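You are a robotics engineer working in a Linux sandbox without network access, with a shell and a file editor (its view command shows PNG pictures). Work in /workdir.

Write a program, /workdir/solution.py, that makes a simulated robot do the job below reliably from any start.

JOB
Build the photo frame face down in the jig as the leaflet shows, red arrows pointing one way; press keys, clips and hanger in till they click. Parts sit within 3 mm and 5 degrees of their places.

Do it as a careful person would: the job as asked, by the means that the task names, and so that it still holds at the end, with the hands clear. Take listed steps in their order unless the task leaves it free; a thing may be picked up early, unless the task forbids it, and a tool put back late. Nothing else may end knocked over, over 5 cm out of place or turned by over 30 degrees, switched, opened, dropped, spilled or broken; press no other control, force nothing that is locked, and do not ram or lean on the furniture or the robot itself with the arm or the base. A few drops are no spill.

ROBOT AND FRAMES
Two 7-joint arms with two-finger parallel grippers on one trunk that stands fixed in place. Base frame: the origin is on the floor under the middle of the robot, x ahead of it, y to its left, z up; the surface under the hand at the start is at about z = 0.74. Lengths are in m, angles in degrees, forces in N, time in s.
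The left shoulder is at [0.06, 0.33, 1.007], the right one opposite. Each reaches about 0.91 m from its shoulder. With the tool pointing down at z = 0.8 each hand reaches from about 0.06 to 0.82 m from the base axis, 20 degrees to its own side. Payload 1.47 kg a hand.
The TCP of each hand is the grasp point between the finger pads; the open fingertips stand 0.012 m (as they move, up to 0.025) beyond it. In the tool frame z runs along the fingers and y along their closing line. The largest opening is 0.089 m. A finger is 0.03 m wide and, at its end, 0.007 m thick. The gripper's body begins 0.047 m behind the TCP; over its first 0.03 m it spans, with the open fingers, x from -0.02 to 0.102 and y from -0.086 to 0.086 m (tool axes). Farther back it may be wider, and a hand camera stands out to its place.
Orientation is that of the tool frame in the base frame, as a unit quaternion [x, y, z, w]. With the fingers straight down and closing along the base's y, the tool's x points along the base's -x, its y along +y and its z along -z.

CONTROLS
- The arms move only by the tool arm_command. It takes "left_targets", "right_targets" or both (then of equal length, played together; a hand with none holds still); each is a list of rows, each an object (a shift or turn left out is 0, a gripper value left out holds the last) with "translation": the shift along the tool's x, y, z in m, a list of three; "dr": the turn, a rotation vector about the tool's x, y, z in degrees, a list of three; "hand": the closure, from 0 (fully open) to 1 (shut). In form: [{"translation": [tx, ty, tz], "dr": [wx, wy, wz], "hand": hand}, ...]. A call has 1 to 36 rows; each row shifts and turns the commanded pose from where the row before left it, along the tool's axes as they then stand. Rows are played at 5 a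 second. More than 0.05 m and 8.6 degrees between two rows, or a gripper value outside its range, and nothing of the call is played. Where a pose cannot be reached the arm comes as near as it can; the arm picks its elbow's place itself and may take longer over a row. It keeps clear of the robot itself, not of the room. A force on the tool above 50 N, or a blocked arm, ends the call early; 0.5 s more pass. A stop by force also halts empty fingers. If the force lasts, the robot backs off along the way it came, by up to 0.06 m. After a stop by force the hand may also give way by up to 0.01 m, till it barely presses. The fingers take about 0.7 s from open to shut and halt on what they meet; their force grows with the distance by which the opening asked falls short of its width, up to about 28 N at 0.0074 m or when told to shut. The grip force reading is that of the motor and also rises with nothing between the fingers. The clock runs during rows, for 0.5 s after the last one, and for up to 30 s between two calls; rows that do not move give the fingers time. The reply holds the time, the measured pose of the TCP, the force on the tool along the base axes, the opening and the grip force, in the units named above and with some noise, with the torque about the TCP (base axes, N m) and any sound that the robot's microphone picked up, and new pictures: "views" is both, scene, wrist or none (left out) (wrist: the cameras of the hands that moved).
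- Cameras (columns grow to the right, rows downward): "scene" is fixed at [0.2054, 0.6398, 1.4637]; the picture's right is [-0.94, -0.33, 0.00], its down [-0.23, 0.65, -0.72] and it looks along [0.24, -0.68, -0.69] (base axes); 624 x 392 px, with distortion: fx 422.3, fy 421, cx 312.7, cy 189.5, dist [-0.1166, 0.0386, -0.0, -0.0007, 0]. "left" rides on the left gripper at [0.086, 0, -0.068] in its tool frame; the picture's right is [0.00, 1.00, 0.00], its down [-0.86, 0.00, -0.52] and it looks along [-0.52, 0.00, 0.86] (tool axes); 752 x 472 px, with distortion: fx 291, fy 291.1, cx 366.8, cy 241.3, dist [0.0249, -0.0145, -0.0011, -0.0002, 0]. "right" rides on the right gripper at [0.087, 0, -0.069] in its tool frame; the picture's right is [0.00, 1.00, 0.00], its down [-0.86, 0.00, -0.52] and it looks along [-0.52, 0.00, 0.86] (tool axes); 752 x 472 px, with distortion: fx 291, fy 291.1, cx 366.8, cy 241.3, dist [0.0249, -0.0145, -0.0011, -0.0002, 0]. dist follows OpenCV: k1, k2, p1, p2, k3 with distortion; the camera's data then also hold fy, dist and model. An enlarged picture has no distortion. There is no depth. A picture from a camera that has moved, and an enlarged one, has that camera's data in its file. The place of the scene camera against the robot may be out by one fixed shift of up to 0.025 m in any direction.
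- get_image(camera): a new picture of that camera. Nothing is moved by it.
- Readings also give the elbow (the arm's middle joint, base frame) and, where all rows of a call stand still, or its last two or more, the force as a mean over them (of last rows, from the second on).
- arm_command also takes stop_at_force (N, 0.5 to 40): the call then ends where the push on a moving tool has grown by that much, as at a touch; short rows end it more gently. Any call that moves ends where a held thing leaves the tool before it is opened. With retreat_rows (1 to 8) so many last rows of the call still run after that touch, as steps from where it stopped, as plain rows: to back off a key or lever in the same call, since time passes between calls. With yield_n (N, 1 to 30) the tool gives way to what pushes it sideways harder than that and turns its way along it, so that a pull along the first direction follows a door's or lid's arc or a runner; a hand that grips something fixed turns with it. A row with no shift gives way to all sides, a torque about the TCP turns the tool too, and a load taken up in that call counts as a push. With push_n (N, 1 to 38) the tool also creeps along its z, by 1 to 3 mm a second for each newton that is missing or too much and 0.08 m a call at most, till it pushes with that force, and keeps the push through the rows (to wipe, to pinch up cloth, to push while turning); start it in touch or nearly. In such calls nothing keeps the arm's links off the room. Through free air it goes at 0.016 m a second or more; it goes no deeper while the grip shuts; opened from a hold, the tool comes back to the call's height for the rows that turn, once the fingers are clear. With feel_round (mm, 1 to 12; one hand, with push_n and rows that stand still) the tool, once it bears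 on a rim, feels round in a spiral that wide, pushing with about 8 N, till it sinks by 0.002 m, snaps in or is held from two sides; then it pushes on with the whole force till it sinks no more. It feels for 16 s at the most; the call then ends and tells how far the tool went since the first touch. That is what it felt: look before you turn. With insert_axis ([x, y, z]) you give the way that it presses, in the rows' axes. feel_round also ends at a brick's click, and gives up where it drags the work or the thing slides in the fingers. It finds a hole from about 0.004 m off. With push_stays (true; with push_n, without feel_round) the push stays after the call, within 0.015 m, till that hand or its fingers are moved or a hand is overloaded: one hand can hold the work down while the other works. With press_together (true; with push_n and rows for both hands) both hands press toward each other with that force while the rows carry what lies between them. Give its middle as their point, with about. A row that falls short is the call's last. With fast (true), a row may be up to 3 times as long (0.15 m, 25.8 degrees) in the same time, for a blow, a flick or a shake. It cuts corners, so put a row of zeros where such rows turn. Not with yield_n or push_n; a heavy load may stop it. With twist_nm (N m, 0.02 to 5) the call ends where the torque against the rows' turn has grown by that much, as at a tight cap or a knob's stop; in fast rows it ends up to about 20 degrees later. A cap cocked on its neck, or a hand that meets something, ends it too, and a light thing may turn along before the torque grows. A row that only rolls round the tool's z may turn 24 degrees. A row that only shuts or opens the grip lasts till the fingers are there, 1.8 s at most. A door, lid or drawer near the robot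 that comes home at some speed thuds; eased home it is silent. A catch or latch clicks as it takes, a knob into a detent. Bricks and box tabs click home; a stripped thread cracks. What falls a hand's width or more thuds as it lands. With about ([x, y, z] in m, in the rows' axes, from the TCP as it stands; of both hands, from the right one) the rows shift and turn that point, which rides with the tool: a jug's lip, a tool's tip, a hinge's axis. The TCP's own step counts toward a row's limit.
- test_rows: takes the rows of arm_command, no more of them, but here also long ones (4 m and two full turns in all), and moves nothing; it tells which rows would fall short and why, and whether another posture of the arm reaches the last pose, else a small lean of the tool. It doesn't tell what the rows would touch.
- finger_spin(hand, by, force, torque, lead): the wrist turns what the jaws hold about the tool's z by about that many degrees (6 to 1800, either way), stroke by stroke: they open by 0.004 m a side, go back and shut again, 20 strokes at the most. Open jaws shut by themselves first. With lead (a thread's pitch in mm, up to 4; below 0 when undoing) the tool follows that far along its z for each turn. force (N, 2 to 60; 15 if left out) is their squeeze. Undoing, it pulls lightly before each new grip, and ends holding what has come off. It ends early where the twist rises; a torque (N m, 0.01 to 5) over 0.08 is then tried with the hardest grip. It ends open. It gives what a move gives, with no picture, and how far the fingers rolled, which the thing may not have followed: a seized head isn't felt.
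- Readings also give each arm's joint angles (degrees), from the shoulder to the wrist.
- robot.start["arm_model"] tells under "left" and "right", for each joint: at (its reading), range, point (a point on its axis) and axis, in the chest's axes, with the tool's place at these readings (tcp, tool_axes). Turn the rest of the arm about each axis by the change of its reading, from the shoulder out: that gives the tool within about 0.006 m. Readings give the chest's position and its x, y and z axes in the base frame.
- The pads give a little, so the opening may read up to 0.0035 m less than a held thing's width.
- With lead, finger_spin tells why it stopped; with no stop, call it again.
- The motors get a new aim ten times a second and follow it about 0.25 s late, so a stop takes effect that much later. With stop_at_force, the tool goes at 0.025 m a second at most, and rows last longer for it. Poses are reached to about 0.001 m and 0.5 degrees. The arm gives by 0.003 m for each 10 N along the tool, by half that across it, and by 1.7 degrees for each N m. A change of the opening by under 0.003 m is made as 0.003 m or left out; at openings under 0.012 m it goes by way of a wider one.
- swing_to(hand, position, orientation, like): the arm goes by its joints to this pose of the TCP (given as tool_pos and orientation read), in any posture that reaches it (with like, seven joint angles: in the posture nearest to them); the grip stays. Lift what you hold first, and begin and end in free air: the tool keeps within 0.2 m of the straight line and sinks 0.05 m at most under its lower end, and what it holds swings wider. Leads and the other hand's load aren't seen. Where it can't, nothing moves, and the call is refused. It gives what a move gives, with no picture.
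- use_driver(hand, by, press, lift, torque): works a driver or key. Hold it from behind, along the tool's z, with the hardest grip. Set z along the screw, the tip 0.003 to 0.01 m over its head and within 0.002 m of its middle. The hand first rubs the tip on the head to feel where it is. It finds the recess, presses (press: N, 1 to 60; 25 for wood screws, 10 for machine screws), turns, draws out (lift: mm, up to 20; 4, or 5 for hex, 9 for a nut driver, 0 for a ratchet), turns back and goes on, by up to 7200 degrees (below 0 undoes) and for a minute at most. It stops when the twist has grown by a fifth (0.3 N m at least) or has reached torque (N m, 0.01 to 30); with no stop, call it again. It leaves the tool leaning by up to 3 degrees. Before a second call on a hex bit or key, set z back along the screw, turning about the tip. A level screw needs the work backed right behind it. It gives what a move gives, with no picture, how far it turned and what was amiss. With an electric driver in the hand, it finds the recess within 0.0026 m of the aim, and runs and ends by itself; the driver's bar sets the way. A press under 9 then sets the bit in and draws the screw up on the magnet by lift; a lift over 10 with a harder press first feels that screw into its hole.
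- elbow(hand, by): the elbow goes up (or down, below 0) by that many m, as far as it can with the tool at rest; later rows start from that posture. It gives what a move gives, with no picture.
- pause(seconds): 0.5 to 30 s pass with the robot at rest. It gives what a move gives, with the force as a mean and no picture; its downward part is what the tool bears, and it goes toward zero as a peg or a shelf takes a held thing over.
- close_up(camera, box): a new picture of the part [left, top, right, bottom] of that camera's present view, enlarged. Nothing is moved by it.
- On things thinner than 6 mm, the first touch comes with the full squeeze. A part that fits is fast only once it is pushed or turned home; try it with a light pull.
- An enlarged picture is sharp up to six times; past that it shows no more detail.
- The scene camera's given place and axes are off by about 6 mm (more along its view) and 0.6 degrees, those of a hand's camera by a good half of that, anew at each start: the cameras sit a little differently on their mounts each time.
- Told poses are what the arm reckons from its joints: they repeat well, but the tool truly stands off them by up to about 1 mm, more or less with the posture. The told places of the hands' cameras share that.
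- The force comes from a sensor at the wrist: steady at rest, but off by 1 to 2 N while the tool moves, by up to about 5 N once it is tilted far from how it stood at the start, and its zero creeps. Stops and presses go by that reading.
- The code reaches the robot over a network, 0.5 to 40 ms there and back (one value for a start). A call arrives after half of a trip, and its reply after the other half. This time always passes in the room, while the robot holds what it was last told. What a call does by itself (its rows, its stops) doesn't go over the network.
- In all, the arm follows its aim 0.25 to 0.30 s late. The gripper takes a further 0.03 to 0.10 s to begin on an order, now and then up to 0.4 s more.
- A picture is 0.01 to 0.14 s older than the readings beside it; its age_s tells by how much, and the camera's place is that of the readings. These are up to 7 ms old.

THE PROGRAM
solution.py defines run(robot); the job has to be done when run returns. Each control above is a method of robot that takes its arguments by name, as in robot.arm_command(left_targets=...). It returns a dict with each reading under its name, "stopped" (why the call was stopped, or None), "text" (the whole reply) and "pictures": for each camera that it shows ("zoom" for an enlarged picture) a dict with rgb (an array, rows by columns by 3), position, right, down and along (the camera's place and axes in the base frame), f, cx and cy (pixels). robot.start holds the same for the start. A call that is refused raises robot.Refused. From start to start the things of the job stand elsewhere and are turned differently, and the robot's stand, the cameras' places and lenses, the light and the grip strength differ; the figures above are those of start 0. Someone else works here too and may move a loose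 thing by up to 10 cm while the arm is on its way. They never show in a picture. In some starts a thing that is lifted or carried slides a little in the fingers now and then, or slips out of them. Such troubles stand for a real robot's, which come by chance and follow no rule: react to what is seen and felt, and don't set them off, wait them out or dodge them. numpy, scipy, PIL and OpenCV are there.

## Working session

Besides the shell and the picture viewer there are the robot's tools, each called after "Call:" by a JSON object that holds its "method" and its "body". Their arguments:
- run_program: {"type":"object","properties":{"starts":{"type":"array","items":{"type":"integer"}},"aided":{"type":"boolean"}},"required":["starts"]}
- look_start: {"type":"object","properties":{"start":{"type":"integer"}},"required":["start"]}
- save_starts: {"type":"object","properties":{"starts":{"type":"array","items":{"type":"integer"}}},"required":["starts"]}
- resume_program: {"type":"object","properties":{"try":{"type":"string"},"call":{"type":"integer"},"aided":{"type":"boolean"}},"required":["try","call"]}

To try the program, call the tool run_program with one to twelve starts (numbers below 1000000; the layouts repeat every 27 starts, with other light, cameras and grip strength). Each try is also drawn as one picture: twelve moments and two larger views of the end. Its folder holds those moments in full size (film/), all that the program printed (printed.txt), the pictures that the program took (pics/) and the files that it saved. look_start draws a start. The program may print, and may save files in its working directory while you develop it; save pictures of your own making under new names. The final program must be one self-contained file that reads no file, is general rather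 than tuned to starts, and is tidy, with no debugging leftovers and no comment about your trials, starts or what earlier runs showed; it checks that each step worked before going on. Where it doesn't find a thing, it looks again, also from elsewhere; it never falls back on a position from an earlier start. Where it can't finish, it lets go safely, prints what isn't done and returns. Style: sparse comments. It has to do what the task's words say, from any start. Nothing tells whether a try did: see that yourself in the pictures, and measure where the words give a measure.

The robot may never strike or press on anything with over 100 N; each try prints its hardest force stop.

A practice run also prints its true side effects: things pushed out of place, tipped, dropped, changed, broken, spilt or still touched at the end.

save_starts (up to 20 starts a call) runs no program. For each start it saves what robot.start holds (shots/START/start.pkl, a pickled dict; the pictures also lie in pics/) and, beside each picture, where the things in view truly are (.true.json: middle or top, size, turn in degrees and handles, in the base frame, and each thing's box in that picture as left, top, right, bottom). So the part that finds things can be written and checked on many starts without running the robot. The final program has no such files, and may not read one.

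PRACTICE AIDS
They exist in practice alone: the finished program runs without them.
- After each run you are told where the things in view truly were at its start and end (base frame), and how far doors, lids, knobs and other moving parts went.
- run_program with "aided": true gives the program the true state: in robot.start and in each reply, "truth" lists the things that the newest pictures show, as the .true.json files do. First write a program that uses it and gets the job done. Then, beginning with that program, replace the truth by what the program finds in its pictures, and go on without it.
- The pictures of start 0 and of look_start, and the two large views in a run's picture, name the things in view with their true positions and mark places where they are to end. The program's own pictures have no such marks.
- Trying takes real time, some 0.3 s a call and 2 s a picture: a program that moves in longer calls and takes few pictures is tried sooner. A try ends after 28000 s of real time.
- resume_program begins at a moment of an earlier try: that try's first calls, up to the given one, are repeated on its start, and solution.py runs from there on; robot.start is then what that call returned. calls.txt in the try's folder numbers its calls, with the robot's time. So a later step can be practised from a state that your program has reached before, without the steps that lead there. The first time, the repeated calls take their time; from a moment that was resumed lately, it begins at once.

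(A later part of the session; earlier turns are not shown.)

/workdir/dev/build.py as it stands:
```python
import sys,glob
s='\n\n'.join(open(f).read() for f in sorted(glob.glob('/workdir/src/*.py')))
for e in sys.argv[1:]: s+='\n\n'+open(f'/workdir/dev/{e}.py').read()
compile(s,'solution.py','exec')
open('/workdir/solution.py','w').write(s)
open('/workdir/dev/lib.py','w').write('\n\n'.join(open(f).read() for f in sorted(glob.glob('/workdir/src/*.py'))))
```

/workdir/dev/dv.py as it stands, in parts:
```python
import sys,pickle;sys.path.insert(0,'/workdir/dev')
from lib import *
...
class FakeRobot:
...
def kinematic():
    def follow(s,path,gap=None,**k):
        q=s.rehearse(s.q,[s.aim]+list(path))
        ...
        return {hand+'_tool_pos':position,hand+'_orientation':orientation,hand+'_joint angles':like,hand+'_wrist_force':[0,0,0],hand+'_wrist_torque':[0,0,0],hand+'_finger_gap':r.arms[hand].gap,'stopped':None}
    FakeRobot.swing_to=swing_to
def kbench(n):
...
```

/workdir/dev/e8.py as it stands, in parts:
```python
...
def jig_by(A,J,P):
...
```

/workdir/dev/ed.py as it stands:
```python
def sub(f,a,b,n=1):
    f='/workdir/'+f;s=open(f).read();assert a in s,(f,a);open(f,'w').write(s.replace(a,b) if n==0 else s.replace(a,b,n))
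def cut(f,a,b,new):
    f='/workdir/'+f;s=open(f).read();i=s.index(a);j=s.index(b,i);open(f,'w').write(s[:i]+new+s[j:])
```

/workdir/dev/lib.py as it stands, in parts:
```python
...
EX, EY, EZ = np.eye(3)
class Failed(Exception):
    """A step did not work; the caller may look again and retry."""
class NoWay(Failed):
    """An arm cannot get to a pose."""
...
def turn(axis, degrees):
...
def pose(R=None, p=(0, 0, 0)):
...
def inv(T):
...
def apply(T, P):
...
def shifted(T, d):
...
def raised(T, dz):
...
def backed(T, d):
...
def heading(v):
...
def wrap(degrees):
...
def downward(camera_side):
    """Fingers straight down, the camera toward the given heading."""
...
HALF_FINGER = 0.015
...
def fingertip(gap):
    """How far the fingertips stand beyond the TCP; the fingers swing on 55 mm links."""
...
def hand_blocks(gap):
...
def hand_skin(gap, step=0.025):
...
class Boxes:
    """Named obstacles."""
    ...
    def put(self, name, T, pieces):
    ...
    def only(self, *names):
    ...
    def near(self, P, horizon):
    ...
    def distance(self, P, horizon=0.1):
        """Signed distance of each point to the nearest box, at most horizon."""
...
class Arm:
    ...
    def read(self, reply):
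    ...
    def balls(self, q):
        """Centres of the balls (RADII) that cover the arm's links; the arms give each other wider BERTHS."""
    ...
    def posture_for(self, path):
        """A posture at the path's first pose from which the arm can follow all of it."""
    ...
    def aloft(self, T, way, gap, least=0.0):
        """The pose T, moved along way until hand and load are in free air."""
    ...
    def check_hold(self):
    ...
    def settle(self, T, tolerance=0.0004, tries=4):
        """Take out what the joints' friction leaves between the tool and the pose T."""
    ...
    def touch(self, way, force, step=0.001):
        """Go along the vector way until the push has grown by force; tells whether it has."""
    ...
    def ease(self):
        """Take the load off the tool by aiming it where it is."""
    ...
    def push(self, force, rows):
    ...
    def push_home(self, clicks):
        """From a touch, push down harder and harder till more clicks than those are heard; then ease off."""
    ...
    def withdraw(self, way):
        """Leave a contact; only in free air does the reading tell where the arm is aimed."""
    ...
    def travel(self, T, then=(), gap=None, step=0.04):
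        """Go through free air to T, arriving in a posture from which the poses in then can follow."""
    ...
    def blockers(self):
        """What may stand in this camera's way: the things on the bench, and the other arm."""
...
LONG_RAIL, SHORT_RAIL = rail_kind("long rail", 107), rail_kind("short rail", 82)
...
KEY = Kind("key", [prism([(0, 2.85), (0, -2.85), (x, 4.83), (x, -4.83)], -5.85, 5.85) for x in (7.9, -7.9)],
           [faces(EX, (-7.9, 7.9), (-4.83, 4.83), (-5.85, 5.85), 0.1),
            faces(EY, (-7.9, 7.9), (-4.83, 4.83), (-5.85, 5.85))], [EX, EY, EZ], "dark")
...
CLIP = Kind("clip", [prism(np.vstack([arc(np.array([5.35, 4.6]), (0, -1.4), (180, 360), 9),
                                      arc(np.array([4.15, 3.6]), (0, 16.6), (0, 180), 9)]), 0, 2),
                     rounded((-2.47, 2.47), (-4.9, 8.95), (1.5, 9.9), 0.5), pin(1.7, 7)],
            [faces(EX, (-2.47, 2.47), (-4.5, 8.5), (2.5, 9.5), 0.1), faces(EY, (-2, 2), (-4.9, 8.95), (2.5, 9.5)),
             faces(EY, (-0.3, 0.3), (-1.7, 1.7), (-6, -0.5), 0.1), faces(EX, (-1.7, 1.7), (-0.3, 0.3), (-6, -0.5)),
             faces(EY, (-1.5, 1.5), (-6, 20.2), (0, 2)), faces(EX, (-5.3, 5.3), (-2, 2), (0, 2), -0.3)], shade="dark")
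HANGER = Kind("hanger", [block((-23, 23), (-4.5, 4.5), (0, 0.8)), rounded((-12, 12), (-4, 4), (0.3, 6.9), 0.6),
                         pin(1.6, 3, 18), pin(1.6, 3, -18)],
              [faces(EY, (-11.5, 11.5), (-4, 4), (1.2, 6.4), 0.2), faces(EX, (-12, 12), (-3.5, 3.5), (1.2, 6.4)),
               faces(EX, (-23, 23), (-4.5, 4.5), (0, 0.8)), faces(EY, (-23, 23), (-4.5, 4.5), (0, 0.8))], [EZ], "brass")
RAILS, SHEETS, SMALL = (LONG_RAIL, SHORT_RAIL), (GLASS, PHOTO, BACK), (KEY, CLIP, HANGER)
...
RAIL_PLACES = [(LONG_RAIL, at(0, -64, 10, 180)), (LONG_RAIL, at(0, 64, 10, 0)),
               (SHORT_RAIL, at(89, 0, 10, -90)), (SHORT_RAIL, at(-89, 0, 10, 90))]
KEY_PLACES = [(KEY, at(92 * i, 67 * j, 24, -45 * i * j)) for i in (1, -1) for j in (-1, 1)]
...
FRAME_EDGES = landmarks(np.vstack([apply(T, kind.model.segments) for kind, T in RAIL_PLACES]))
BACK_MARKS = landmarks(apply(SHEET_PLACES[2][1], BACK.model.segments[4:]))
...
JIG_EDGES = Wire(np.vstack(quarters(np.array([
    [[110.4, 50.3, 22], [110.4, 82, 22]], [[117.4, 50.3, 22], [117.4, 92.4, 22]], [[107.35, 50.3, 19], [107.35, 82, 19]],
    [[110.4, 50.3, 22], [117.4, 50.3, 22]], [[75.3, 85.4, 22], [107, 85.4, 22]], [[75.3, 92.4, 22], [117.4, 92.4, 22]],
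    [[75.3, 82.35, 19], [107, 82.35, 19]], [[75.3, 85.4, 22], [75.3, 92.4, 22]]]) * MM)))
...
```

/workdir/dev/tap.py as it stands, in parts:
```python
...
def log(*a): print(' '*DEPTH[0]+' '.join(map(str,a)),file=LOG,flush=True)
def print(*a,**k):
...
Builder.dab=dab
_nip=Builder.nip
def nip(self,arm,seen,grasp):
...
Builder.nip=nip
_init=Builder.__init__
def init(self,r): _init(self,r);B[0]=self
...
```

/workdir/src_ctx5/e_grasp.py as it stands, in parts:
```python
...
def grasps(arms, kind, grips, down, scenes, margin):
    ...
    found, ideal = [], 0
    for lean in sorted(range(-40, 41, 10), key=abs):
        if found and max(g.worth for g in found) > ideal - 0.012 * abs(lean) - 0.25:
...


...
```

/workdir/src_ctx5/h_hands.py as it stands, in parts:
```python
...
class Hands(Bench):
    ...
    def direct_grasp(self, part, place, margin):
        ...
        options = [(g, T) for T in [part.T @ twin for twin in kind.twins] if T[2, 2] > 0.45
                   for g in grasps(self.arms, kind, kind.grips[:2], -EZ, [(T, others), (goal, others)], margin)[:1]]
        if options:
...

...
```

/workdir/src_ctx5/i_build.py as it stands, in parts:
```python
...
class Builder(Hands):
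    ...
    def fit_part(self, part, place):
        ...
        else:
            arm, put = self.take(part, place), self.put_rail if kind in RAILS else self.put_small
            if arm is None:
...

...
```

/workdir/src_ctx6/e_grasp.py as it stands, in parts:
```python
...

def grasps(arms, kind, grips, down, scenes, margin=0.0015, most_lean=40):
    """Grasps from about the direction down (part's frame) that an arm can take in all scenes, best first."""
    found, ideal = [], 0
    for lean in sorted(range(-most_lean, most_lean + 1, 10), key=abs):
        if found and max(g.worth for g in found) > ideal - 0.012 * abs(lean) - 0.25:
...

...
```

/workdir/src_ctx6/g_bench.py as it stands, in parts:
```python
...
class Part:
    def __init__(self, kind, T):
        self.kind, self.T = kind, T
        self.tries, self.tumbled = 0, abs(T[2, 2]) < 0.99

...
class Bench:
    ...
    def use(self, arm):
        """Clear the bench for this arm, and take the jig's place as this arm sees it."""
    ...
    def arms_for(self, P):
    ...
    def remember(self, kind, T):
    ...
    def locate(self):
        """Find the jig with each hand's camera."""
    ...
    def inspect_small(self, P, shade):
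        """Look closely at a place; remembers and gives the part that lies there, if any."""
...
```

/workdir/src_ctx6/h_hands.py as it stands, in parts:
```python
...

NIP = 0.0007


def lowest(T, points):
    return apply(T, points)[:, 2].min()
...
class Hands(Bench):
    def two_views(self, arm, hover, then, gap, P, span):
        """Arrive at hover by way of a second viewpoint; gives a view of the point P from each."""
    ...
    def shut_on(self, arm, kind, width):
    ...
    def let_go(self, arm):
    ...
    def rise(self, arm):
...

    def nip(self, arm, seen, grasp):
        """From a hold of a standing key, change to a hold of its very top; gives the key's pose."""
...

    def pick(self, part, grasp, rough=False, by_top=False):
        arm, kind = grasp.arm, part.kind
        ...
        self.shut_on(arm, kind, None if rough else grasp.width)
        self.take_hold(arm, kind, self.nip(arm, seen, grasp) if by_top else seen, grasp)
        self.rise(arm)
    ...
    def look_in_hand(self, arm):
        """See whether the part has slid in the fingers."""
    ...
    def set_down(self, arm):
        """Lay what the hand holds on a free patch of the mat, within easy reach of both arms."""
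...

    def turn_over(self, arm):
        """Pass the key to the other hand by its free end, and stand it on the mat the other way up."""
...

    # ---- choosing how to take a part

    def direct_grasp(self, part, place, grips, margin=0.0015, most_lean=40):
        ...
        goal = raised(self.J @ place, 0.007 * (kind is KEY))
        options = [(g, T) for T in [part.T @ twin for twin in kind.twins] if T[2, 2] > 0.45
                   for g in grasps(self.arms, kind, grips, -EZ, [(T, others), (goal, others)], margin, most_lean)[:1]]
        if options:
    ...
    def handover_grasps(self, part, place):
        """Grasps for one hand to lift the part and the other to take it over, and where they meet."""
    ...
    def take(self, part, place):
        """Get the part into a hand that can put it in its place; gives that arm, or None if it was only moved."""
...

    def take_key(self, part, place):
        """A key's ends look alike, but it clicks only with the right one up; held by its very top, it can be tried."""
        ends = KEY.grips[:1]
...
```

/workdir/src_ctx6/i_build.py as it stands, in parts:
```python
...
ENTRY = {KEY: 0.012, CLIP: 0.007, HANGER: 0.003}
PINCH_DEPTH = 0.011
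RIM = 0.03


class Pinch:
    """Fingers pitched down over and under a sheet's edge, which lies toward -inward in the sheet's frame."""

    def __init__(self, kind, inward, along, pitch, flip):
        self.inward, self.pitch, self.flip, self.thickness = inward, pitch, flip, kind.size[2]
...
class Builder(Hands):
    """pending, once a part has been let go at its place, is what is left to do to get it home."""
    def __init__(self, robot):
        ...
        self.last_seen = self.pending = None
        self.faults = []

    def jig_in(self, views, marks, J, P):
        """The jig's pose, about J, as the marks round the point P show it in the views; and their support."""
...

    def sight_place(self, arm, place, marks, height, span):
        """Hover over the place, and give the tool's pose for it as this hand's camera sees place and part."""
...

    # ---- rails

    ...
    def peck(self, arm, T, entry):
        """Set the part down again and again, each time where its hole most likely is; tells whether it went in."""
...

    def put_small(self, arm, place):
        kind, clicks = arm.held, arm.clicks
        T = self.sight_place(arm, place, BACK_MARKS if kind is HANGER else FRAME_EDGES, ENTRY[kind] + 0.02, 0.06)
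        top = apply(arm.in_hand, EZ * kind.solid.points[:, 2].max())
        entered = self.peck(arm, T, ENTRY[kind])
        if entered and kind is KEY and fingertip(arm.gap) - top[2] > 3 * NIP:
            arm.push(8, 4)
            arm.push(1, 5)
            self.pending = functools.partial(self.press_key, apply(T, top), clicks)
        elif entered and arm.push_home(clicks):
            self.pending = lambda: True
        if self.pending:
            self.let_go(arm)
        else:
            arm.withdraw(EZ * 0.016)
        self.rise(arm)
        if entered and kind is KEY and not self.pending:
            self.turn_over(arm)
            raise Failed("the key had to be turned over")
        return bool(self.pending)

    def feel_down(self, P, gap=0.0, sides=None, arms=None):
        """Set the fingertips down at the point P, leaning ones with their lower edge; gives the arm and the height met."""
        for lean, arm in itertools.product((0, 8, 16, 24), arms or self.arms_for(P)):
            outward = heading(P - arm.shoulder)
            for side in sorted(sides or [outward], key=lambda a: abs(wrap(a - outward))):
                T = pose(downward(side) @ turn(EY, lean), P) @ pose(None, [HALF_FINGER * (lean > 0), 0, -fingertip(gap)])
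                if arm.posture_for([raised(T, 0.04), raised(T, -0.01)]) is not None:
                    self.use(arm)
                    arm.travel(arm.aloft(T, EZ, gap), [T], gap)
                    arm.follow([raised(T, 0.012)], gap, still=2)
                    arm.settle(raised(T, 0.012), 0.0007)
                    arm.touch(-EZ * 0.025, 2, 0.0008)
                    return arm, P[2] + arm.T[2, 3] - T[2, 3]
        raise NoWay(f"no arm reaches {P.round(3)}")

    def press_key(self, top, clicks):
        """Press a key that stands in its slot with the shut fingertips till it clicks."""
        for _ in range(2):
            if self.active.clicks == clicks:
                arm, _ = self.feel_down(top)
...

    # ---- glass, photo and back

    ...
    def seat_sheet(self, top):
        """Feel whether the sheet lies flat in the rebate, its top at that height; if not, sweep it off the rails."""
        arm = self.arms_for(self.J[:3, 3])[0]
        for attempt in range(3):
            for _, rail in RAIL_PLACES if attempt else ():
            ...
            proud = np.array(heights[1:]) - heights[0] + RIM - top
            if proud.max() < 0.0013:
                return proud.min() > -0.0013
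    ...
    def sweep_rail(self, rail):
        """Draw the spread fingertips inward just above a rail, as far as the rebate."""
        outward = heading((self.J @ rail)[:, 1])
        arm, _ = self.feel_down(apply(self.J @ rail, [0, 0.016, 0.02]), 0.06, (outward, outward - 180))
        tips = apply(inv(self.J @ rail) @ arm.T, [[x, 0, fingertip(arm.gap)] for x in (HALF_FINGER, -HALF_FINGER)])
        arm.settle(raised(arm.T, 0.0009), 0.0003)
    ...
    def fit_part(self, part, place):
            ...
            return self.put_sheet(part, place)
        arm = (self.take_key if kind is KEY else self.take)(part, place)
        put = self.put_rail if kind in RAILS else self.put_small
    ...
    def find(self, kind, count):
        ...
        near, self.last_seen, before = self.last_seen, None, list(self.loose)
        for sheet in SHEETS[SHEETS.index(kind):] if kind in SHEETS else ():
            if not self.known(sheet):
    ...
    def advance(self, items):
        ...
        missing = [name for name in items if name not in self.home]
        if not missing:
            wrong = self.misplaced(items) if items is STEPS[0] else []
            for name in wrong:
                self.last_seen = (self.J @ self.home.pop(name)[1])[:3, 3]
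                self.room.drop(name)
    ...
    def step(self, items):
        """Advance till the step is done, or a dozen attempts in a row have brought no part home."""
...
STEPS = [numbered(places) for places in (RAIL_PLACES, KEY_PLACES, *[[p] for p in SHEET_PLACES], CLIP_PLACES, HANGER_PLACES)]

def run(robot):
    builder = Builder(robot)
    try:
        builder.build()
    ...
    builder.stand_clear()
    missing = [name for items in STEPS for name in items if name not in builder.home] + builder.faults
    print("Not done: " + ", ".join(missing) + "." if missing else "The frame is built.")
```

View /tmp/m.png

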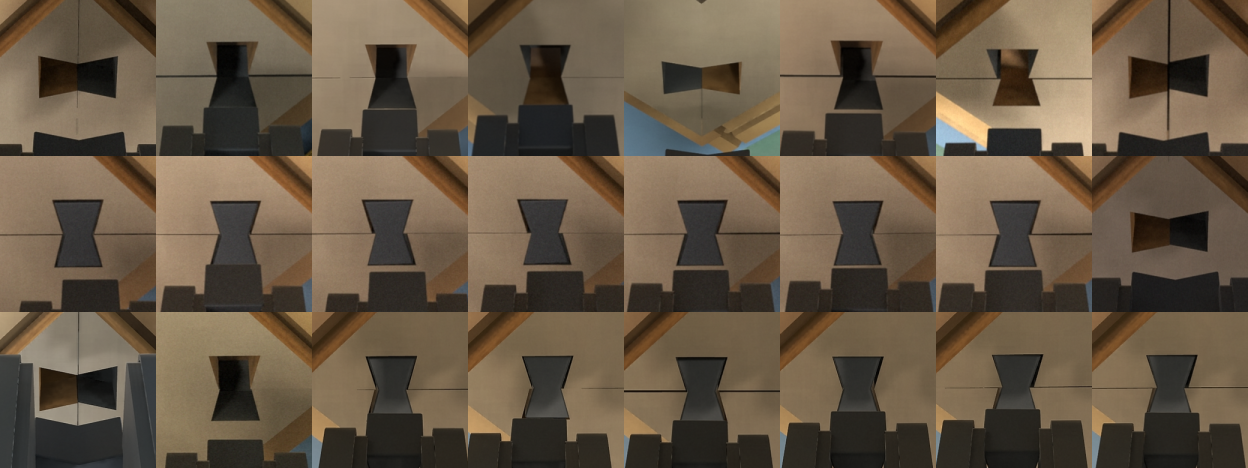

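```bash
cd /workdir/dev && cat > t2.py <<'E'
from ed import *
H='src/h_hands.py';I='src/i_build.py';G='src/g_bench.py'
sub(H,"NIP = 0.0007\n\n\n","")
cut(H,"    def nip(","    def pick(","")
sub(H,"rough=False, by_top=False","rough=False")
sub(H,"self.nip(arm, seen, grasp) if by_top else seen","seen")
cut(H,"    def turn_over(","    # ---- choosing how","")
s=open('/workdir/'+H).read();open('/workdir/'+H,'w').write(s[:s.index("\n    def take_key(")])
sub(H,"margin=0.0015, most_lean=40):\n        \"\"\"A grasp in","margin=0.0015):\n        \"\"\"A grasp in")
sub(H,"margin, most_lean)[:1]]","margin)[:1]]")
sub(H,"[part.T @ twin for twin in kind.twins]","[part.T @ twin for twin in part.twins]",0)
sub('src/e_grasp.py',"margin=0.0015, most_lean=40","margin=0.0015")
sub('src/e_grasp.py',"range(-most_lean, most_lean + 1, 10)","range(-40, 41, 10)")
sub(G,"self.kind, self.T = kind, T\n","self.kind, self.T, self.twins = kind, T, kind.twins\n")
sub(I,"RIM = 0.03\n",'''RIM = 0.03


def on_edge(P, side, lean, gap):
    """The tool's pose, its camera toward the heading side, with the fingertips' lower edge at the point P."""
    return pose(downward(side) @ turn(EY, lean), P) @ pose(None, [HALF_FINGER * np.sign(lean), 0, -fingertip(gap)])
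''')
sub(I,"        self.faults = []\n","        self.unpressed = {}\n")
cut(I,"    def sight_place(","    # ---- rails",'''    def sight_jig(self, arm, T, P, gap=None, marks=FRAME_EDGES, height=0.03, span=0.06):
        """Hover over the pose T and give the jig's pose as seen round the point P, both in the jig's frame."""
        T, P = self.J @ T, apply(self.J, [*P[:2], RIM])
        views = self.two_views(arm, arm.aloft(T, EZ, gap or arm.gap, height), [T], gap, P, span)
        for view in views:
            view.blockers = view.blockers.only("own", "held", *[n for n, (k, _) in self.home.items() if marks is JIG_EDGES or k is CLIP])
        J, score = self.jig_in(views, marks, self.J, P)
        if arm.held is not None:
            self.look_in_hand(arm)
        if score < 0.5:
            self.located = False
            raise Failed("the work in the jig does not look as it should")
        return J

    def sight_place(self, arm, place, *how):
        """The tool's pose that puts the held part in its place, as this hand's camera sees both."""
        J = self.sight_jig(arm, place @ inv(arm.in_hand), place[:3, 3], None, *how)
        return J @ place @ inv(arm.in_hand)

''')
cut(I,"    def put_small(","    # ---- glass, photo and back",'''    def put_small(self, arm, place):
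        kind, clicks = arm.held, arm.clicks
        T = self.sight_place(arm, place, BACK_MARKS if kind is HANGER else FRAME_EDGES, ENTRY[kind] + 0.02)
        if self.peck(arm, T, ENTRY[kind]):
            if kind is KEY:
                arm.push(8, 4)
                arm.push(1, 5)
                self.pending = functools.partial(self.feel_key, place, clicks)
            elif arm.push_home(clicks):
                self.pending = lambda: True
        if self.pending:
            self.let_go(arm)
        else:
            arm.withdraw(EZ * 0.016)
        self.rise(arm)
        return bool(self.pending)

    def touch_poses(self, points, gap=0.0, sides=None):
        """An arm, and its poses, all turned alike, that set its fingertips on the points (in the jig's frame)."""
        for lean, arm in itertools.product((0, 8, 16, 24), self.arms_for(apply(self.J, points[0]))):
            places = apply(self.jig_by[arm], points)
            outward = heading(places[0] - arm.shoulder)
            for side in sorted(sides or [outward], key=lambda a: abs(wrap(a - outward))):
                poses = [on_edge(P, side, lean, gap) for P in places]
                if arm.posture_for([raised(T, dz) for T in poses for dz in (0.04, -0.01)]) is not None:
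                    self.use(arm)
                    return arm, poses
        raise NoWay("no arm reaches a place on the frame")

    def feel_down(self, arm, T, gap=0.0):
        arm.travel(arm.aloft(T, EZ, gap), [T], gap)
        arm.follow([raised(T, 0.012)], gap, still=2)
        arm.settle(raised(T, 0.012), 0.0007)
        arm.touch(-EZ * 0.025, 2, 0.0008)

    def feel_heights(self, points, gap=0.0, sides=None):
        """How much higher than expected the work stands at each further point, measured from the first."""
        arm, poses = self.touch_poses(points, gap, sides)
        heights = []
        for T in poses:
            self.feel_down(arm, T, gap)
            arm.push(3, 4)
            heights.append(arm.T[2, 3] - T[2, 3])
            arm.withdraw(EZ * 0.012)
            self.rise(arm)
        return np.array(heights[1:]) - heights[0]

    def feel_key(self, place, clicks):
        """A key's ends look alike. The right way up it rests on its catch; the wrong way up it sinks flush."""
        top = np.array([*place[:2, 3], RIM])
        proud, = self.feel_heights([top - EX * 0.034 * np.sign(top[0]), top])
        if self.active.clicks > clicks:
            return True
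        if proud < 0.0005:
            return self.draw_key(place)
        self.unpressed[name_of(place)] = place
        return True

    def press_key(self, place):
        clicks = self.active.clicks
        arm, (T,) = self.touch_poses([[*place[:2, 3], RIM]])
        for _ in range(2):
            if arm.clicks == clicks:
                self.feel_down(arm, T)
                if arm.push_home(clicks):
                    del self.unpressed[name_of(place)]
                arm.withdraw(EZ * 0.016)
                self.rise(arm)
        if arm.clicks == clicks:
            del self.unpressed[name_of(place)], self.home[name_of(place)]
            self.pending = functools.partial(self.draw_key, place)
            raise Failed("the key does not click")

    def draw_key(self, place):
        """One hand raises the short rail and the key on it; the other takes the key by the half that then stands out."""
        drawer = self.arms[int(place[1, 3] < 0)]
        holder, out, lift = drawer.other, place[:3, 0] * np.sign(place[1, 0]) * drawer.side, 0.008
        middle = np.array([place[0, 3], 0, RIM - 0.0068])
        hold = on_edge(middle, 90 * holder.side, -25, 0.03)
        for lean in (-0.1, -4, -8):
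            draw = on_edge(np.array([*place[:2, 3], RIM + 0.0012]) + out * 0.033, heading(out), lean, KEY.size[1])
            if drawer.posture_for([self.J @ draw, raised(self.J @ draw, 0.04)]) is not None:
                break
        lift -= 0.00025 * lean
        self.use(holder)
        self.close_in(holder, self.sight_jig(holder, hold, middle, 0.036, span=0.12) @ hold)
        self.shut_on(holder, SHORT_RAIL, 0.03)
        self.J, down = self.jig_by[drawer], holder.aim
        J = self.sight_jig(drawer, draw, place[:3, 3], 0.016)
        try:
            holder.touch(EZ * lift, 12, 0.0005)
            self.close_in(drawer, J @ draw)
            self.last_seen, self.pending = apply(J, place[:3, 3]), None
            self.shut_on(drawer, KEY, KEY.size[1])
            self.pending = functools.partial(self.draw_key, place)
        finally:
            holder.touch(raised(down, -0.003)[:3, 3] - holder.aim[:3, 3], 10, 0.0005)
        drawer.held, drawer.in_hand = KEY, inv(draw) @ raised(place, lift)
        drawer.follow([raised(drawer.aim, 0.007)], step=0.001)
        drawer.check_hold()
        self.pending = None
        self.rise(drawer)
        holder.ease()
        self.let_go(holder)
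        self.rise(holder)
        self.set_down(drawer)
        part = self.inspect_small(self.last_seen, KEY.shade)
        if part is not None and not part.tumbled:
            part.T = min((part.T @ twin for twin in KEY.twins), key=lambda T: T[2, 2])
            part.twins = [twin for twin in KEY.twins if twin[2, 2] > 0]
        raise Failed("the key was the wrong way up")

''')
cut(I,"        arm = self.arms_for(self.J[:3, 3])[0]\n        for attempt","            if proud.max()",'''        side = self.arms_for(self.J[:3, 3])[0].side
        points = np.array([[0, 0.088, RIM], [0.025, 0.026, top], [-0.025, -0.026, top]]) * [1, side, 1]
        for attempt in range(3):
            for _, rail in RAIL_PLACES if attempt else ():
                self.sweep_rail(rail)
            proud = self.feel_heights(points, 0.06, (90, -90))
''')
sub(I,"        arm, _ = self.feel_down(apply(self.J @ rail, [0, 0.016, 0.02]), 0.06, (outward, outward - 180))\n",
"        arm, (T,) = self.touch_poses([apply(rail, [0, 0.016, 0.02])], 0.06, (outward, outward - 180))\n        self.feel_down(arm, T, 0.06)\n")
sub(I,"        if not missing:\n","        if not missing:\n            for place in reversed(list(self.unpressed.values())):\n                self.press_key(place)\n")
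sub(I,"\n\ndef run(robot):",'''

def name_of(place):
    return next(name for items in STEPS for name, (_, T) in items.items() if T is place)


def run(robot):''')
sub(I,"if name not in builder.home] + builder.faults","if name not in builder.home or name in builder.unpressed]")
sub(I,"        for sheet in SHEETS[SHEETS.index(kind):]","        if kind in SMALL and near is not None and self.room.only(*self.loose, *self.home).distance(near[None])[0] > 0.003:\n            self.inspect_small(near, kind.shade)\n        for sheet in SHEETS[SHEETS.index(kind):]")
T='dev/tap.py'
cut(T,"_nip=Builder.nip","_init=Builder","""_fh=Builder.feel_heights
def feel_heights(self,*a,**k):
    r=_fh(self,*a,**k);log('heights',self.active.name,r*1000,'lean %.0f'%np.degrees(np.arccos(-self.active.T[2,2])));return r
Builder.feel_heights=feel_heights
""")
sub(T,"turn_over","draw_key")
E
python3 t2.py && cd .. && python3 dev/build.py tap && python3 dev/lint.py; cat > dev/k2.py <<'E'
from dv import *
import lib
for n in (20,2,0,3,4,22,7):
    b=kbench(n);b.home.update(STEPS[0]);out=[]
    for _,place in KEY_PLACES:
        b=kbench(n);b.home.update(STEPS[0]);info=[]
        def sight_jig(arm,T,P,gap=None,**k):
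            T=b.J@T;Arm.zoom=lambda *a:0;v=b.two_views(arm,arm.aloft(T,EZ,gap,.03),[T],gap,P,.1);info.append(len(v));return b.J
        b.sight_jig=sight_jig
        def close_in(arm,T):
            arm.follow([backed(T,.024),T]);o=arm.other
            if len(info)>1: info.append('lean%.0f berth%.0f hand%.0f'%(np.degrees(np.arccos(-T[2,2])),1000*(cdist(arm.balls(arm.q),o.balls(o.q))-Arm.BERTHS-Arm.BERTHS[:,None]).min(),1000*Boxes().put('h',o.T,hand_blocks(o.gap)).distance(apply(T,hand_skin(arm.gap,.008))).min()))
        b.close_in=close_in;b.shut_on=lambda arm,k,w:setattr(arm,'gap',w)
        Arm.touch=lambda s,way,*a:s.follow([shifted(s.aim,way)]);Arm.ease=lambda s:0;Arm.set_gap=lambda s,g,*a:setattr(s,'gap',g);Arm.withdraw=Arm.touch
        b.inspect_small=lambda P,s:b.remember(KEY,pose(turn(EZ,20),[*P[:2],b.J[2,3]+.00585]))
        try: b.draw_key(place)
        except Failed as e: info.append(str(e)[-22:])
        if b.loose:
            p=b.handover_grasps(b.loose[0],place);info.append(p and 'give %s w%.0f z%s take z%s'%(p[0].arm.name[0],p[0].width*1000,p[0].G[:3,2],p[1].G[:3,2]))
        print(n,b.J[:2,3],place[:2,3],*info)
E
cd dev && time python3 k2.py
```

```text
unused run
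unused run
no attr {'take_key'} | lines 2404 longest 144
20 [ 0.39 -0.03] [ 0.09 -0.07] 2 to [ 0.47 -0.11  0.83]
20 [ 0.39 -0.03] [0.09 0.07] 2 ay to [0.47 0.05 0.83]Traceback (most recent call last):
  File "/workdir/dev/k2.py", line 16, in <module>
    try: b.draw_key(place)
         ~~~~~~~~~~^^^^^^^
  File "/workdir/dev/lib.py", line 2105, in draw_key
    self.close_in(holder, self.sight_jig(holder, hold, middle, 0.036, span=0.12) @ hold)
                          ~~~~~~~~~~~~~~^^^^^^^^^^^^^^^^^^^^^^^^^^^^^^^^^^^^^^^^
  File "/workdir/dev/k2.py", line 8, in sight_jig
    T=b.J@T;Arm.zoom=lambda *a:0;v=b.two_views(arm,arm.aloft(T,EZ,gap,.03),[T],gap,P,.1);info.append(len(v));return b.J
                                   ~~~~~~~~~~~^^^^^^^^^^^^^^^^^^^^^^^^^^^^^^^^^^^^^^^^^^
  File "/workdir/dev/lib.py", line 1662, in two_views
    arm.travel(shifted(hover, 0.05 * np.r_[way[:2], max(way[2], 0.2)]), [hover] + then, gap)
    ~~~~~~~~~~^^^^^^^^^^^^^^^^^^^^^^^^^^^^^^^^^^^^^^^^^^^^^^^^^^^^^^^^^^^^^^^^^^^^^^^^^^^^^^
  File "/workdir/dev/lib.py", line 821, in travel
    if self.swing(T, best, wide, spacing):
       ~~~~~~~~~~^^^^^^^^^^^^^^^^^^^^^^^^
  File "/workdir/dev/lib.py", line 841, in swing
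    self.share(reply)
    ~~~~~~~~~~^^^^^^^
  File "/workdir/dev/lib.py", line 567, in share
    self.other.read(reply)
    ~~~~~~~~~~~~~~~^^^^^^^
  File "/workdir/dev/lib.py", line 559, in read
    self.T = pose(Rotation.from_quat(value("orientation")).as_matrix(), value("tool_pos"))
                                     ~~~~~^^^^^^^^^^^^^^^
  File "/workdir/dev/lib.py", line 558, in value
    return np.array(reply[f"{self.name}_{key}"], float)
                    ~~~~~^^^^^^^^^^^^^^^^^^^^^^
KeyError: 'right_orientation'

real	0m3.725s
user	0m3.880s
sys	0m0.048s
```

```bash
cd /workdir/dev && cat > t2.py <<'E'
from ed import *
sub('src/i_build.py',"(self.take_key if kind is KEY else self.take)(part, place)","self.take(part, place)")
sub('dev/dv.py',"    FakeRobot.swing_to=swing_to","    FakeRobot.swing_to=swing_to;Arm.share=Arm.read")
E
python3 t2.py; cd ..; python3 dev/build.py tap; cd dev; cat > t2.py <<'E'
from dv import *
for n in (20,0,4,22):
  b=kbench(n)
  for _,place in KEY_PLACES:
    d=b.arms[int(place[1,3]<0)];h=d.other;out=place[:3,0]*np.sign(place[1,0])*d.side;s=''
    for lean,y in ((-25,0),(-35,0),(-35,.02)):
        hold=b.J@on_edge(np.array([place[0,3],h.side*y,RIM-.0068]),90*h.side,lean,.03)
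        for l in(-.1,-4,-8):
            draw=b.J@on_edge(np.array([*place[:2,3],RIM+.0012])+out*.033,heading(out),l,.0097);qd=d.posture_for([draw,raised(draw,.04)])
            if qd is not None: break
        qh=h.posture_for([hold,raised(hold,.04)])
        if qd is None or qh is None: s+=f' none {qd is None} {qh is None}';continue
        D=cdist(d.balls(qd),h.balls(qh))-Arm.BERTHS-Arm.BERTHS[:,None];pts=apply(draw,hand_skin(.016));H=Boxes().put('h',hold,hand_blocks(.03))
        s+=' | l%d %.0f%s %.0f %.0f %.0f'%(l,D.min()*1000,np.array(np.unravel_index(D.argmin(),D.shape)),1000*(cdist(pts,h.balls(qh))-Arm.BERTHS).min(),1000*(H.distance(d.balls(qd),.2)-Arm.BERTHS).min(),1000*H.distance(pts).min())
    print(n,place[:2,3],s)
E
python3 t2.py
```

```text
20 [ 0.09 -0.07]  | l0 2[10 10] 12 4 2 | l0 31[10 10] 39 24 18 | l0 51[10 10] 58 41 37
20 [0.09 0.07]  | l0 2[10 10] 12 4 2 | l0 31[10 10] 39 24 18 | l0 51[10 10] 58 41 37
20 [-0.09 -0.07]  | l0 2[10 10] 12 4 2 | l0 31[10 10] 39 24 18 | l0 51[10 10] 58 41 37
20 [-0.09  0.07]  | l0 2[10 10] 12 4 2 | l0 31[10 10] 39 24 18 | l0 51[10 10] 58 41 37
0 [ 0.09 -0.07]  | l0 2[10 10] 12 4 2 | l0 31[10 10] 39 24 18 | l0 51[10 10] 58 41 37
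0 [0.09 0.07]  | l0 2[10 10] 12 4 2 | l0 31[10 10] 39 24 18 | l0 51[10 10] 58 41 37
0 [-0.09 -0.07]  | l0 2[10 10] 12 4 2 | l0 31[10 10] 39 24 18 | l0 51[10 10] 58 41 37
0 [-0.09  0.07]  | l0 2[10 10] 12 4 2 | l0 31[10 10] 39 24 18 | l0 51[10 10] 58 41 37
4 [ 0.09 -0.07]  | l-4 11[10 10] 21 12 9 | l-4 40[10 10] 46 32 27 | l-4 60[10 10] 66 49 44
4 [0.09 0.07]  none False True | l0 31[10 10] 39 24 18 | l0 51[10 10] 58 41 37
4 [-0.09 -0.07]  | l0 2[10 10] 12 4 2 | l0 31[10 10] 39 24 18 | l0 51[10 10] 58 41 37
4 [-0.09  0.07]  | l0 2[10 10] 12 4 2 | l0 31[10 10] 39 24 18 | l0 51[10 10] 58 41 37
22 [ 0.09 -0.07]  | l-4 11[10 10] 21 12 9 | l-4 40[10 10] 46 32 27 | l-4 60[10 10] 66 49 44
22 [0.09 0.07]  none False True | l0 31[10 10] 39 24 18 | l0 51[10 10] 58 41 37
22 [-0.09 -0.07]  | l0 2[10 10] 12 4 2 | l0 31[10 10] 39 24 18 | l0 51[10 10] 58 41 37
22 [-0.09  0.07]  | l0 2[10 10] 12 4 2 | l0 31[10 10] 39 24 18 | l0 51[10 10] 58 41 37
```

```bash
cd /workdir/dev && cat > t2.py <<'E'
from ed import *
sub('src/i_build.py',"np.array([place[0, 3], 0, RIM - 0.0068])","np.array([place[0, 3], 0.02 * holder.side, RIM - 0.0068])")
sub('src/i_build.py',"90 * holder.side, -25, 0.03)","90 * holder.side, -32, 0.03)")
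E
python3 t2.py; cd ..; python3 dev/build.py tap; cd dev; time python3 k2.py
```

```text
20 [ 0.39 -0.03] [ 0.09 -0.07] 2 2 lean0 berth41 hand30 y was the wrong way up give l w10 z[0. 0. 1.] take z[ 0.  0. -1.]
20 [ 0.39 -0.03] [0.09 0.07] 2 2 lean0 berth41 hand30 y was the wrong way up give l w10 z[0. 0. 1.] take z[ 0.  0. -1.]
20 [ 0.39 -0.03] [-0.09 -0.07] 2 2 lean0 berth41 hand30 y was the wrong way up give l w10 z[0. 0. 1.] take z[ 0.  0. -1.]
20 [ 0.39 -0.03] [-0.09  0.07] 2 2 lean0 berth41 hand30 y was the wrong way up give l w10 z[0. 0. 1.] take z[ 0.  0. -1.]
2 [ 0.45 -0.08] [ 0.09 -0.07] 2 2 lean0 berth41 hand30 y was the wrong way up give l w10 z[0. 0. 1.] take z[ 0.  0. -1.]
2 [ 0.45 -0.08] [0.09 0.07] 2 2 lean0 berth41 hand30 y was the wrong way up give l w10 z[0. 0. 1.] take z[ 0.  0. -1.]
2 [ 0.45 -0.08] [-0.09 -0.07] 2 2 lean0 berth41 hand30 y was the wrong way up give l w10 z[0. 0. 1.] take z[ 0.  0. -1.]
2 [ 0.45 -0.08] [-0.09  0.07] 2 2 lean0 berth41 hand30 y was the wrong way up give l w10 z[0. 0. 1.] take z[ 0.  0. -1.]
0 [ 0.55 -0.08] [ 0.09 -0.07] 2 2 lean0 berth41 hand30 y was the wrong way up give l w10 z[0. 0. 1.] take z[ 0.  0. -1.]
0 [ 0.55 -0.08] [0.09 0.07] 2 2 lean0 berth41 hand30 y was the wrong way up give l w10 z[0. 0. 1.] take z[ 0.  0. -1.]
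0 [ 0.55 -0.08] [-0.09 -0.07] 2 2 lean0 berth41 hand30 y was the wrong way up give l w10 z[0. 0. 1.] take z[ 0.  0. -1.]
0 [ 0.55 -0.08] [-0.09  0.07] 2 2 lean0 berth41 hand30 y was the wrong way up give l w10 z[0. 0. 1.] take z[ 0.  0. -1.]
3 [ 0.6  -0.03] [ 0.09 -0.07] 2 2 lean0 berth41 hand30 y was the wrong way up give l w10 z[0. 0. 1.] take z[ 0.  0. -1.]
3 [ 0.6  -0.03] [0.09 0.07] 2 2 lean0 berth41 hand30 y was the wrong way up give l w16 z[ 0. -0.  1.] take z[ 0.    0.17 -0.98]
3 [ 0.6  -0.03] [-0.09 -0.07] 2 2 lean0 berth41 hand30 y was the wrong way up give l w10 z[0. 0. 1.] take z[ 0.  0. -1.]
3 [ 0.6  -0.03] [-0.09  0.07] 2 2 lean0 berth41 hand30 y was the wrong way up give l w10 z[0. 0. 1.] take z[ 0.  0. -1.]
4 [0.65 0.02] [ 0.09 -0.07] 2 2 lean4 berth50 hand37 y was the wrong way up give l w16 z[0. 0. 1.] take z[ 0.   -0.34 -0.94]
4 [0.65 0.02] [0.09 0.07] 2 2 lean0 berth41 hand30 y was the wrong way up give l w10 z[0. 0. 1.] take z[ 0.    0.5  -0.87]
4 [0.65 0.02] [-0.09 -0.07] 2 2 lean0 berth41 hand30 y was the wrong way up give l w10 z[0. 0. 1.] take z[ 0.  0. -1.]
4 [0.65 0.02] [-0.09  0.07] 2 2 lean0 berth41 hand30 y was the wrong way up give l w10 z[0. 0. 1.] take z[ 0.  0. -1.]
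22 [0.65 0.02] [ 0.09 -0.07] 2 2 lean4 berth50 hand37 y was the wrong way up give l w16 z[0. 0. 1.] take z[ 0.   -0.34 -0.94]
22 [0.65 0.02] [0.09 0.07] 2 2 lean0 berth41 hand30 y was the wrong way up give l w10 z[0. 0. 1.] take z[ 0.    0.5  -0.87]
22 [0.65 0.02] [-0.09 -0.07] 2 2 lean0 berth41 hand30 y was the wrong way up give l w10 z[0. 0. 1.] take z[ 0.  0. -1.]
22 [0.65 0.02] [-0.09  0.07] 2 2 lean0 berth41 hand30 y was the wrong way up give l w10 z[0. 0. 1.] take z[ 0.  0. -1.]
7 [0.65 0.02] [ 0.09 -0.07] 2 2 lean4 berth50 hand37 y was the wrong way up give l w16 z[0. 0. 1.] take z[ 0.   -0.34 -0.94]
7 [0.65 0.02] [0.09 0.07] 2 2 lean0 berth41 hand30 y was the wrong way up give l w10 z[0. 0. 1.] take z[ 0.    0.5  -0.87]
7 [0.65 0.02] [-0.09 -0.07] 2 2 lean0 berth41 hand30 y was the wrong way up give l w10 z[0. 0. 1.] take z[ 0.  0. -1.]
7 [0.65 0.02] [-0.09  0.07] 2 2 lean0 berth41 hand30 y was the wrong way up give l w10 z[0. 0. 1.] take z[ 0.  0. -1.]
real	0m59.583s
user	0m57.903s
sys	0m1.616s
```

```bash
cd /workdir && cat > dev/e13.py <<'E'
def _run(robot):
    CAP[0]=robot.start['time']+1500
    b=Builder(robot);b.home.update(STEPS[0]);b.locate()
    for i,P in enumerate(([0.414,0.19,0.755],[0.506,0.421,0.746],[0.66,0.253,0.755],[0.387,0.412,0.745])): b.inspect_small(np.array(P),'dark').tries=i*.1
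    b.step(STEPS[1]);print(b.unpressed)
E
python3 dev/build.py tap e13
```

```text
(no output)
```

Call:
{"method": "resume_program", "body": {"try": "020_start95", "call": 192, "aided": true}}

```text
start 95: the program ran to its end; ended at 911 s after 409 calls; force stops 0; side effects: photo key is still touched; picture: runs/026_start95/film.png
truly, at the start (base frame, m): short frame rail middle [0.555, 0.205, 0.759], turned 0.0 degrees; long frame rail middle [0.494, 0.102, 0.759], turned 176.0 degrees; short frame rail middle [0.555, 0.277, 0.759], turned 0.0 degrees; long frame rail middle [0.555, 0.349, 0.759], turned 0.0 degrees; small glass pane middle [0.63, -0.247, 0.775], turned 0.0 degrees; mounted photo middle [0.5, -0.247, 0.775], turned 0.0 degrees; photo back middle [0.57, -0.402, 0.776], turned -90.0 degrees; bow tie key middle [0.414, 0.19, 0.755], turned 28.0 degrees; back clip middle [0.559, -0.154, 0.754], turned 107.0 degrees; bow tie key middle [0.66, 0.253, 0.755], turned 96.0 degrees; back clip middle [0.439, -0.35, 0.754], turned 153.0 degrees; bow tie key middle [0.506, 0.421, 0.746], turned -9.0 degrees; back clip middle [0.362, -0.488, 0.745], turned -122.0 degrees; bow tie key middle [0.387, 0.412, 0.745], turned -14.0 degrees; back clip middle [0.438, -0.414, 0.754], turned 86.0 degrees; toothed brass hanger middle [0.357, -0.16, 0.75], turned -168.0 degrees
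truly, at the end (base frame, m): short frame rail middle [0.634, -0.031, 0.768], turned -90.0 degrees; long frame rail middle [0.545, -0.096, 0.768], turned -180.0 degrees; short frame rail middle [0.457, -0.032, 0.768], turned 90.0 degrees; long frame rail middle [0.545, 0.032, 0.768], turned 0.0 degrees; small glass pane middle [0.63, -0.247, 0.775], turned 0.0 degrees; mounted photo middle [0.5, -0.247, 0.775], turned 0.0 degrees; photo back middle [0.57, -0.402, 0.776], turned -90.0 degrees; back clip middle [0.559, -0.154, 0.754], turned 107.0 degrees; bow tie key middle [0.66, 0.253, 0.755], turned 96.0 degrees; back clip middle [0.439, -0.35, 0.754], turned 153.0 degrees; bow tie key middle [0.507, -0.03, 0.924], turned -179.0 degrees; back clip middle [0.362, -0.488, 0.745], turned -122.0 degrees; bow tie key middle [0.387, 0.412, 0.745], turned -14.0 degrees; back clip middle [0.438, -0.414, 0.754], turned 86.0 degrees; toothed brass hanger middle [0.357, -0.16, 0.75], turned -168.0 degrees; joining jig middle [0.546, -0.032, 0.76], turned -90.0 degrees
Looking again: the key was the wrong way up.
 S, (1.5, 1.5, 0.3, 1, 1, 1), P, axes(taker.T[:3, 1], P - views[-1].eye), 3)
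                  ~~~~~^^^^^^^^^^^^^^^^^^^^^^^^^^^^^^^^^^^^^^^^^^^^^^^^^^^^^^^^^^^^^^^^^^^^^^^^^^^^^^^^^^^^^^^^^^
  File "solution.py", line 2467, in refit
    FITS.append((kind.name if kind else model.segments,[v.index for v in views],[{str(k):b for k,b in v.blockers.named.items()} for v in views],T,S,sc))
                                        ^^^^^^^^^^^^^^
AttributeError: 'Solid' object has no attribute 'segments'

calls 409 pics 47 t 911 cpu 19 real 568
```

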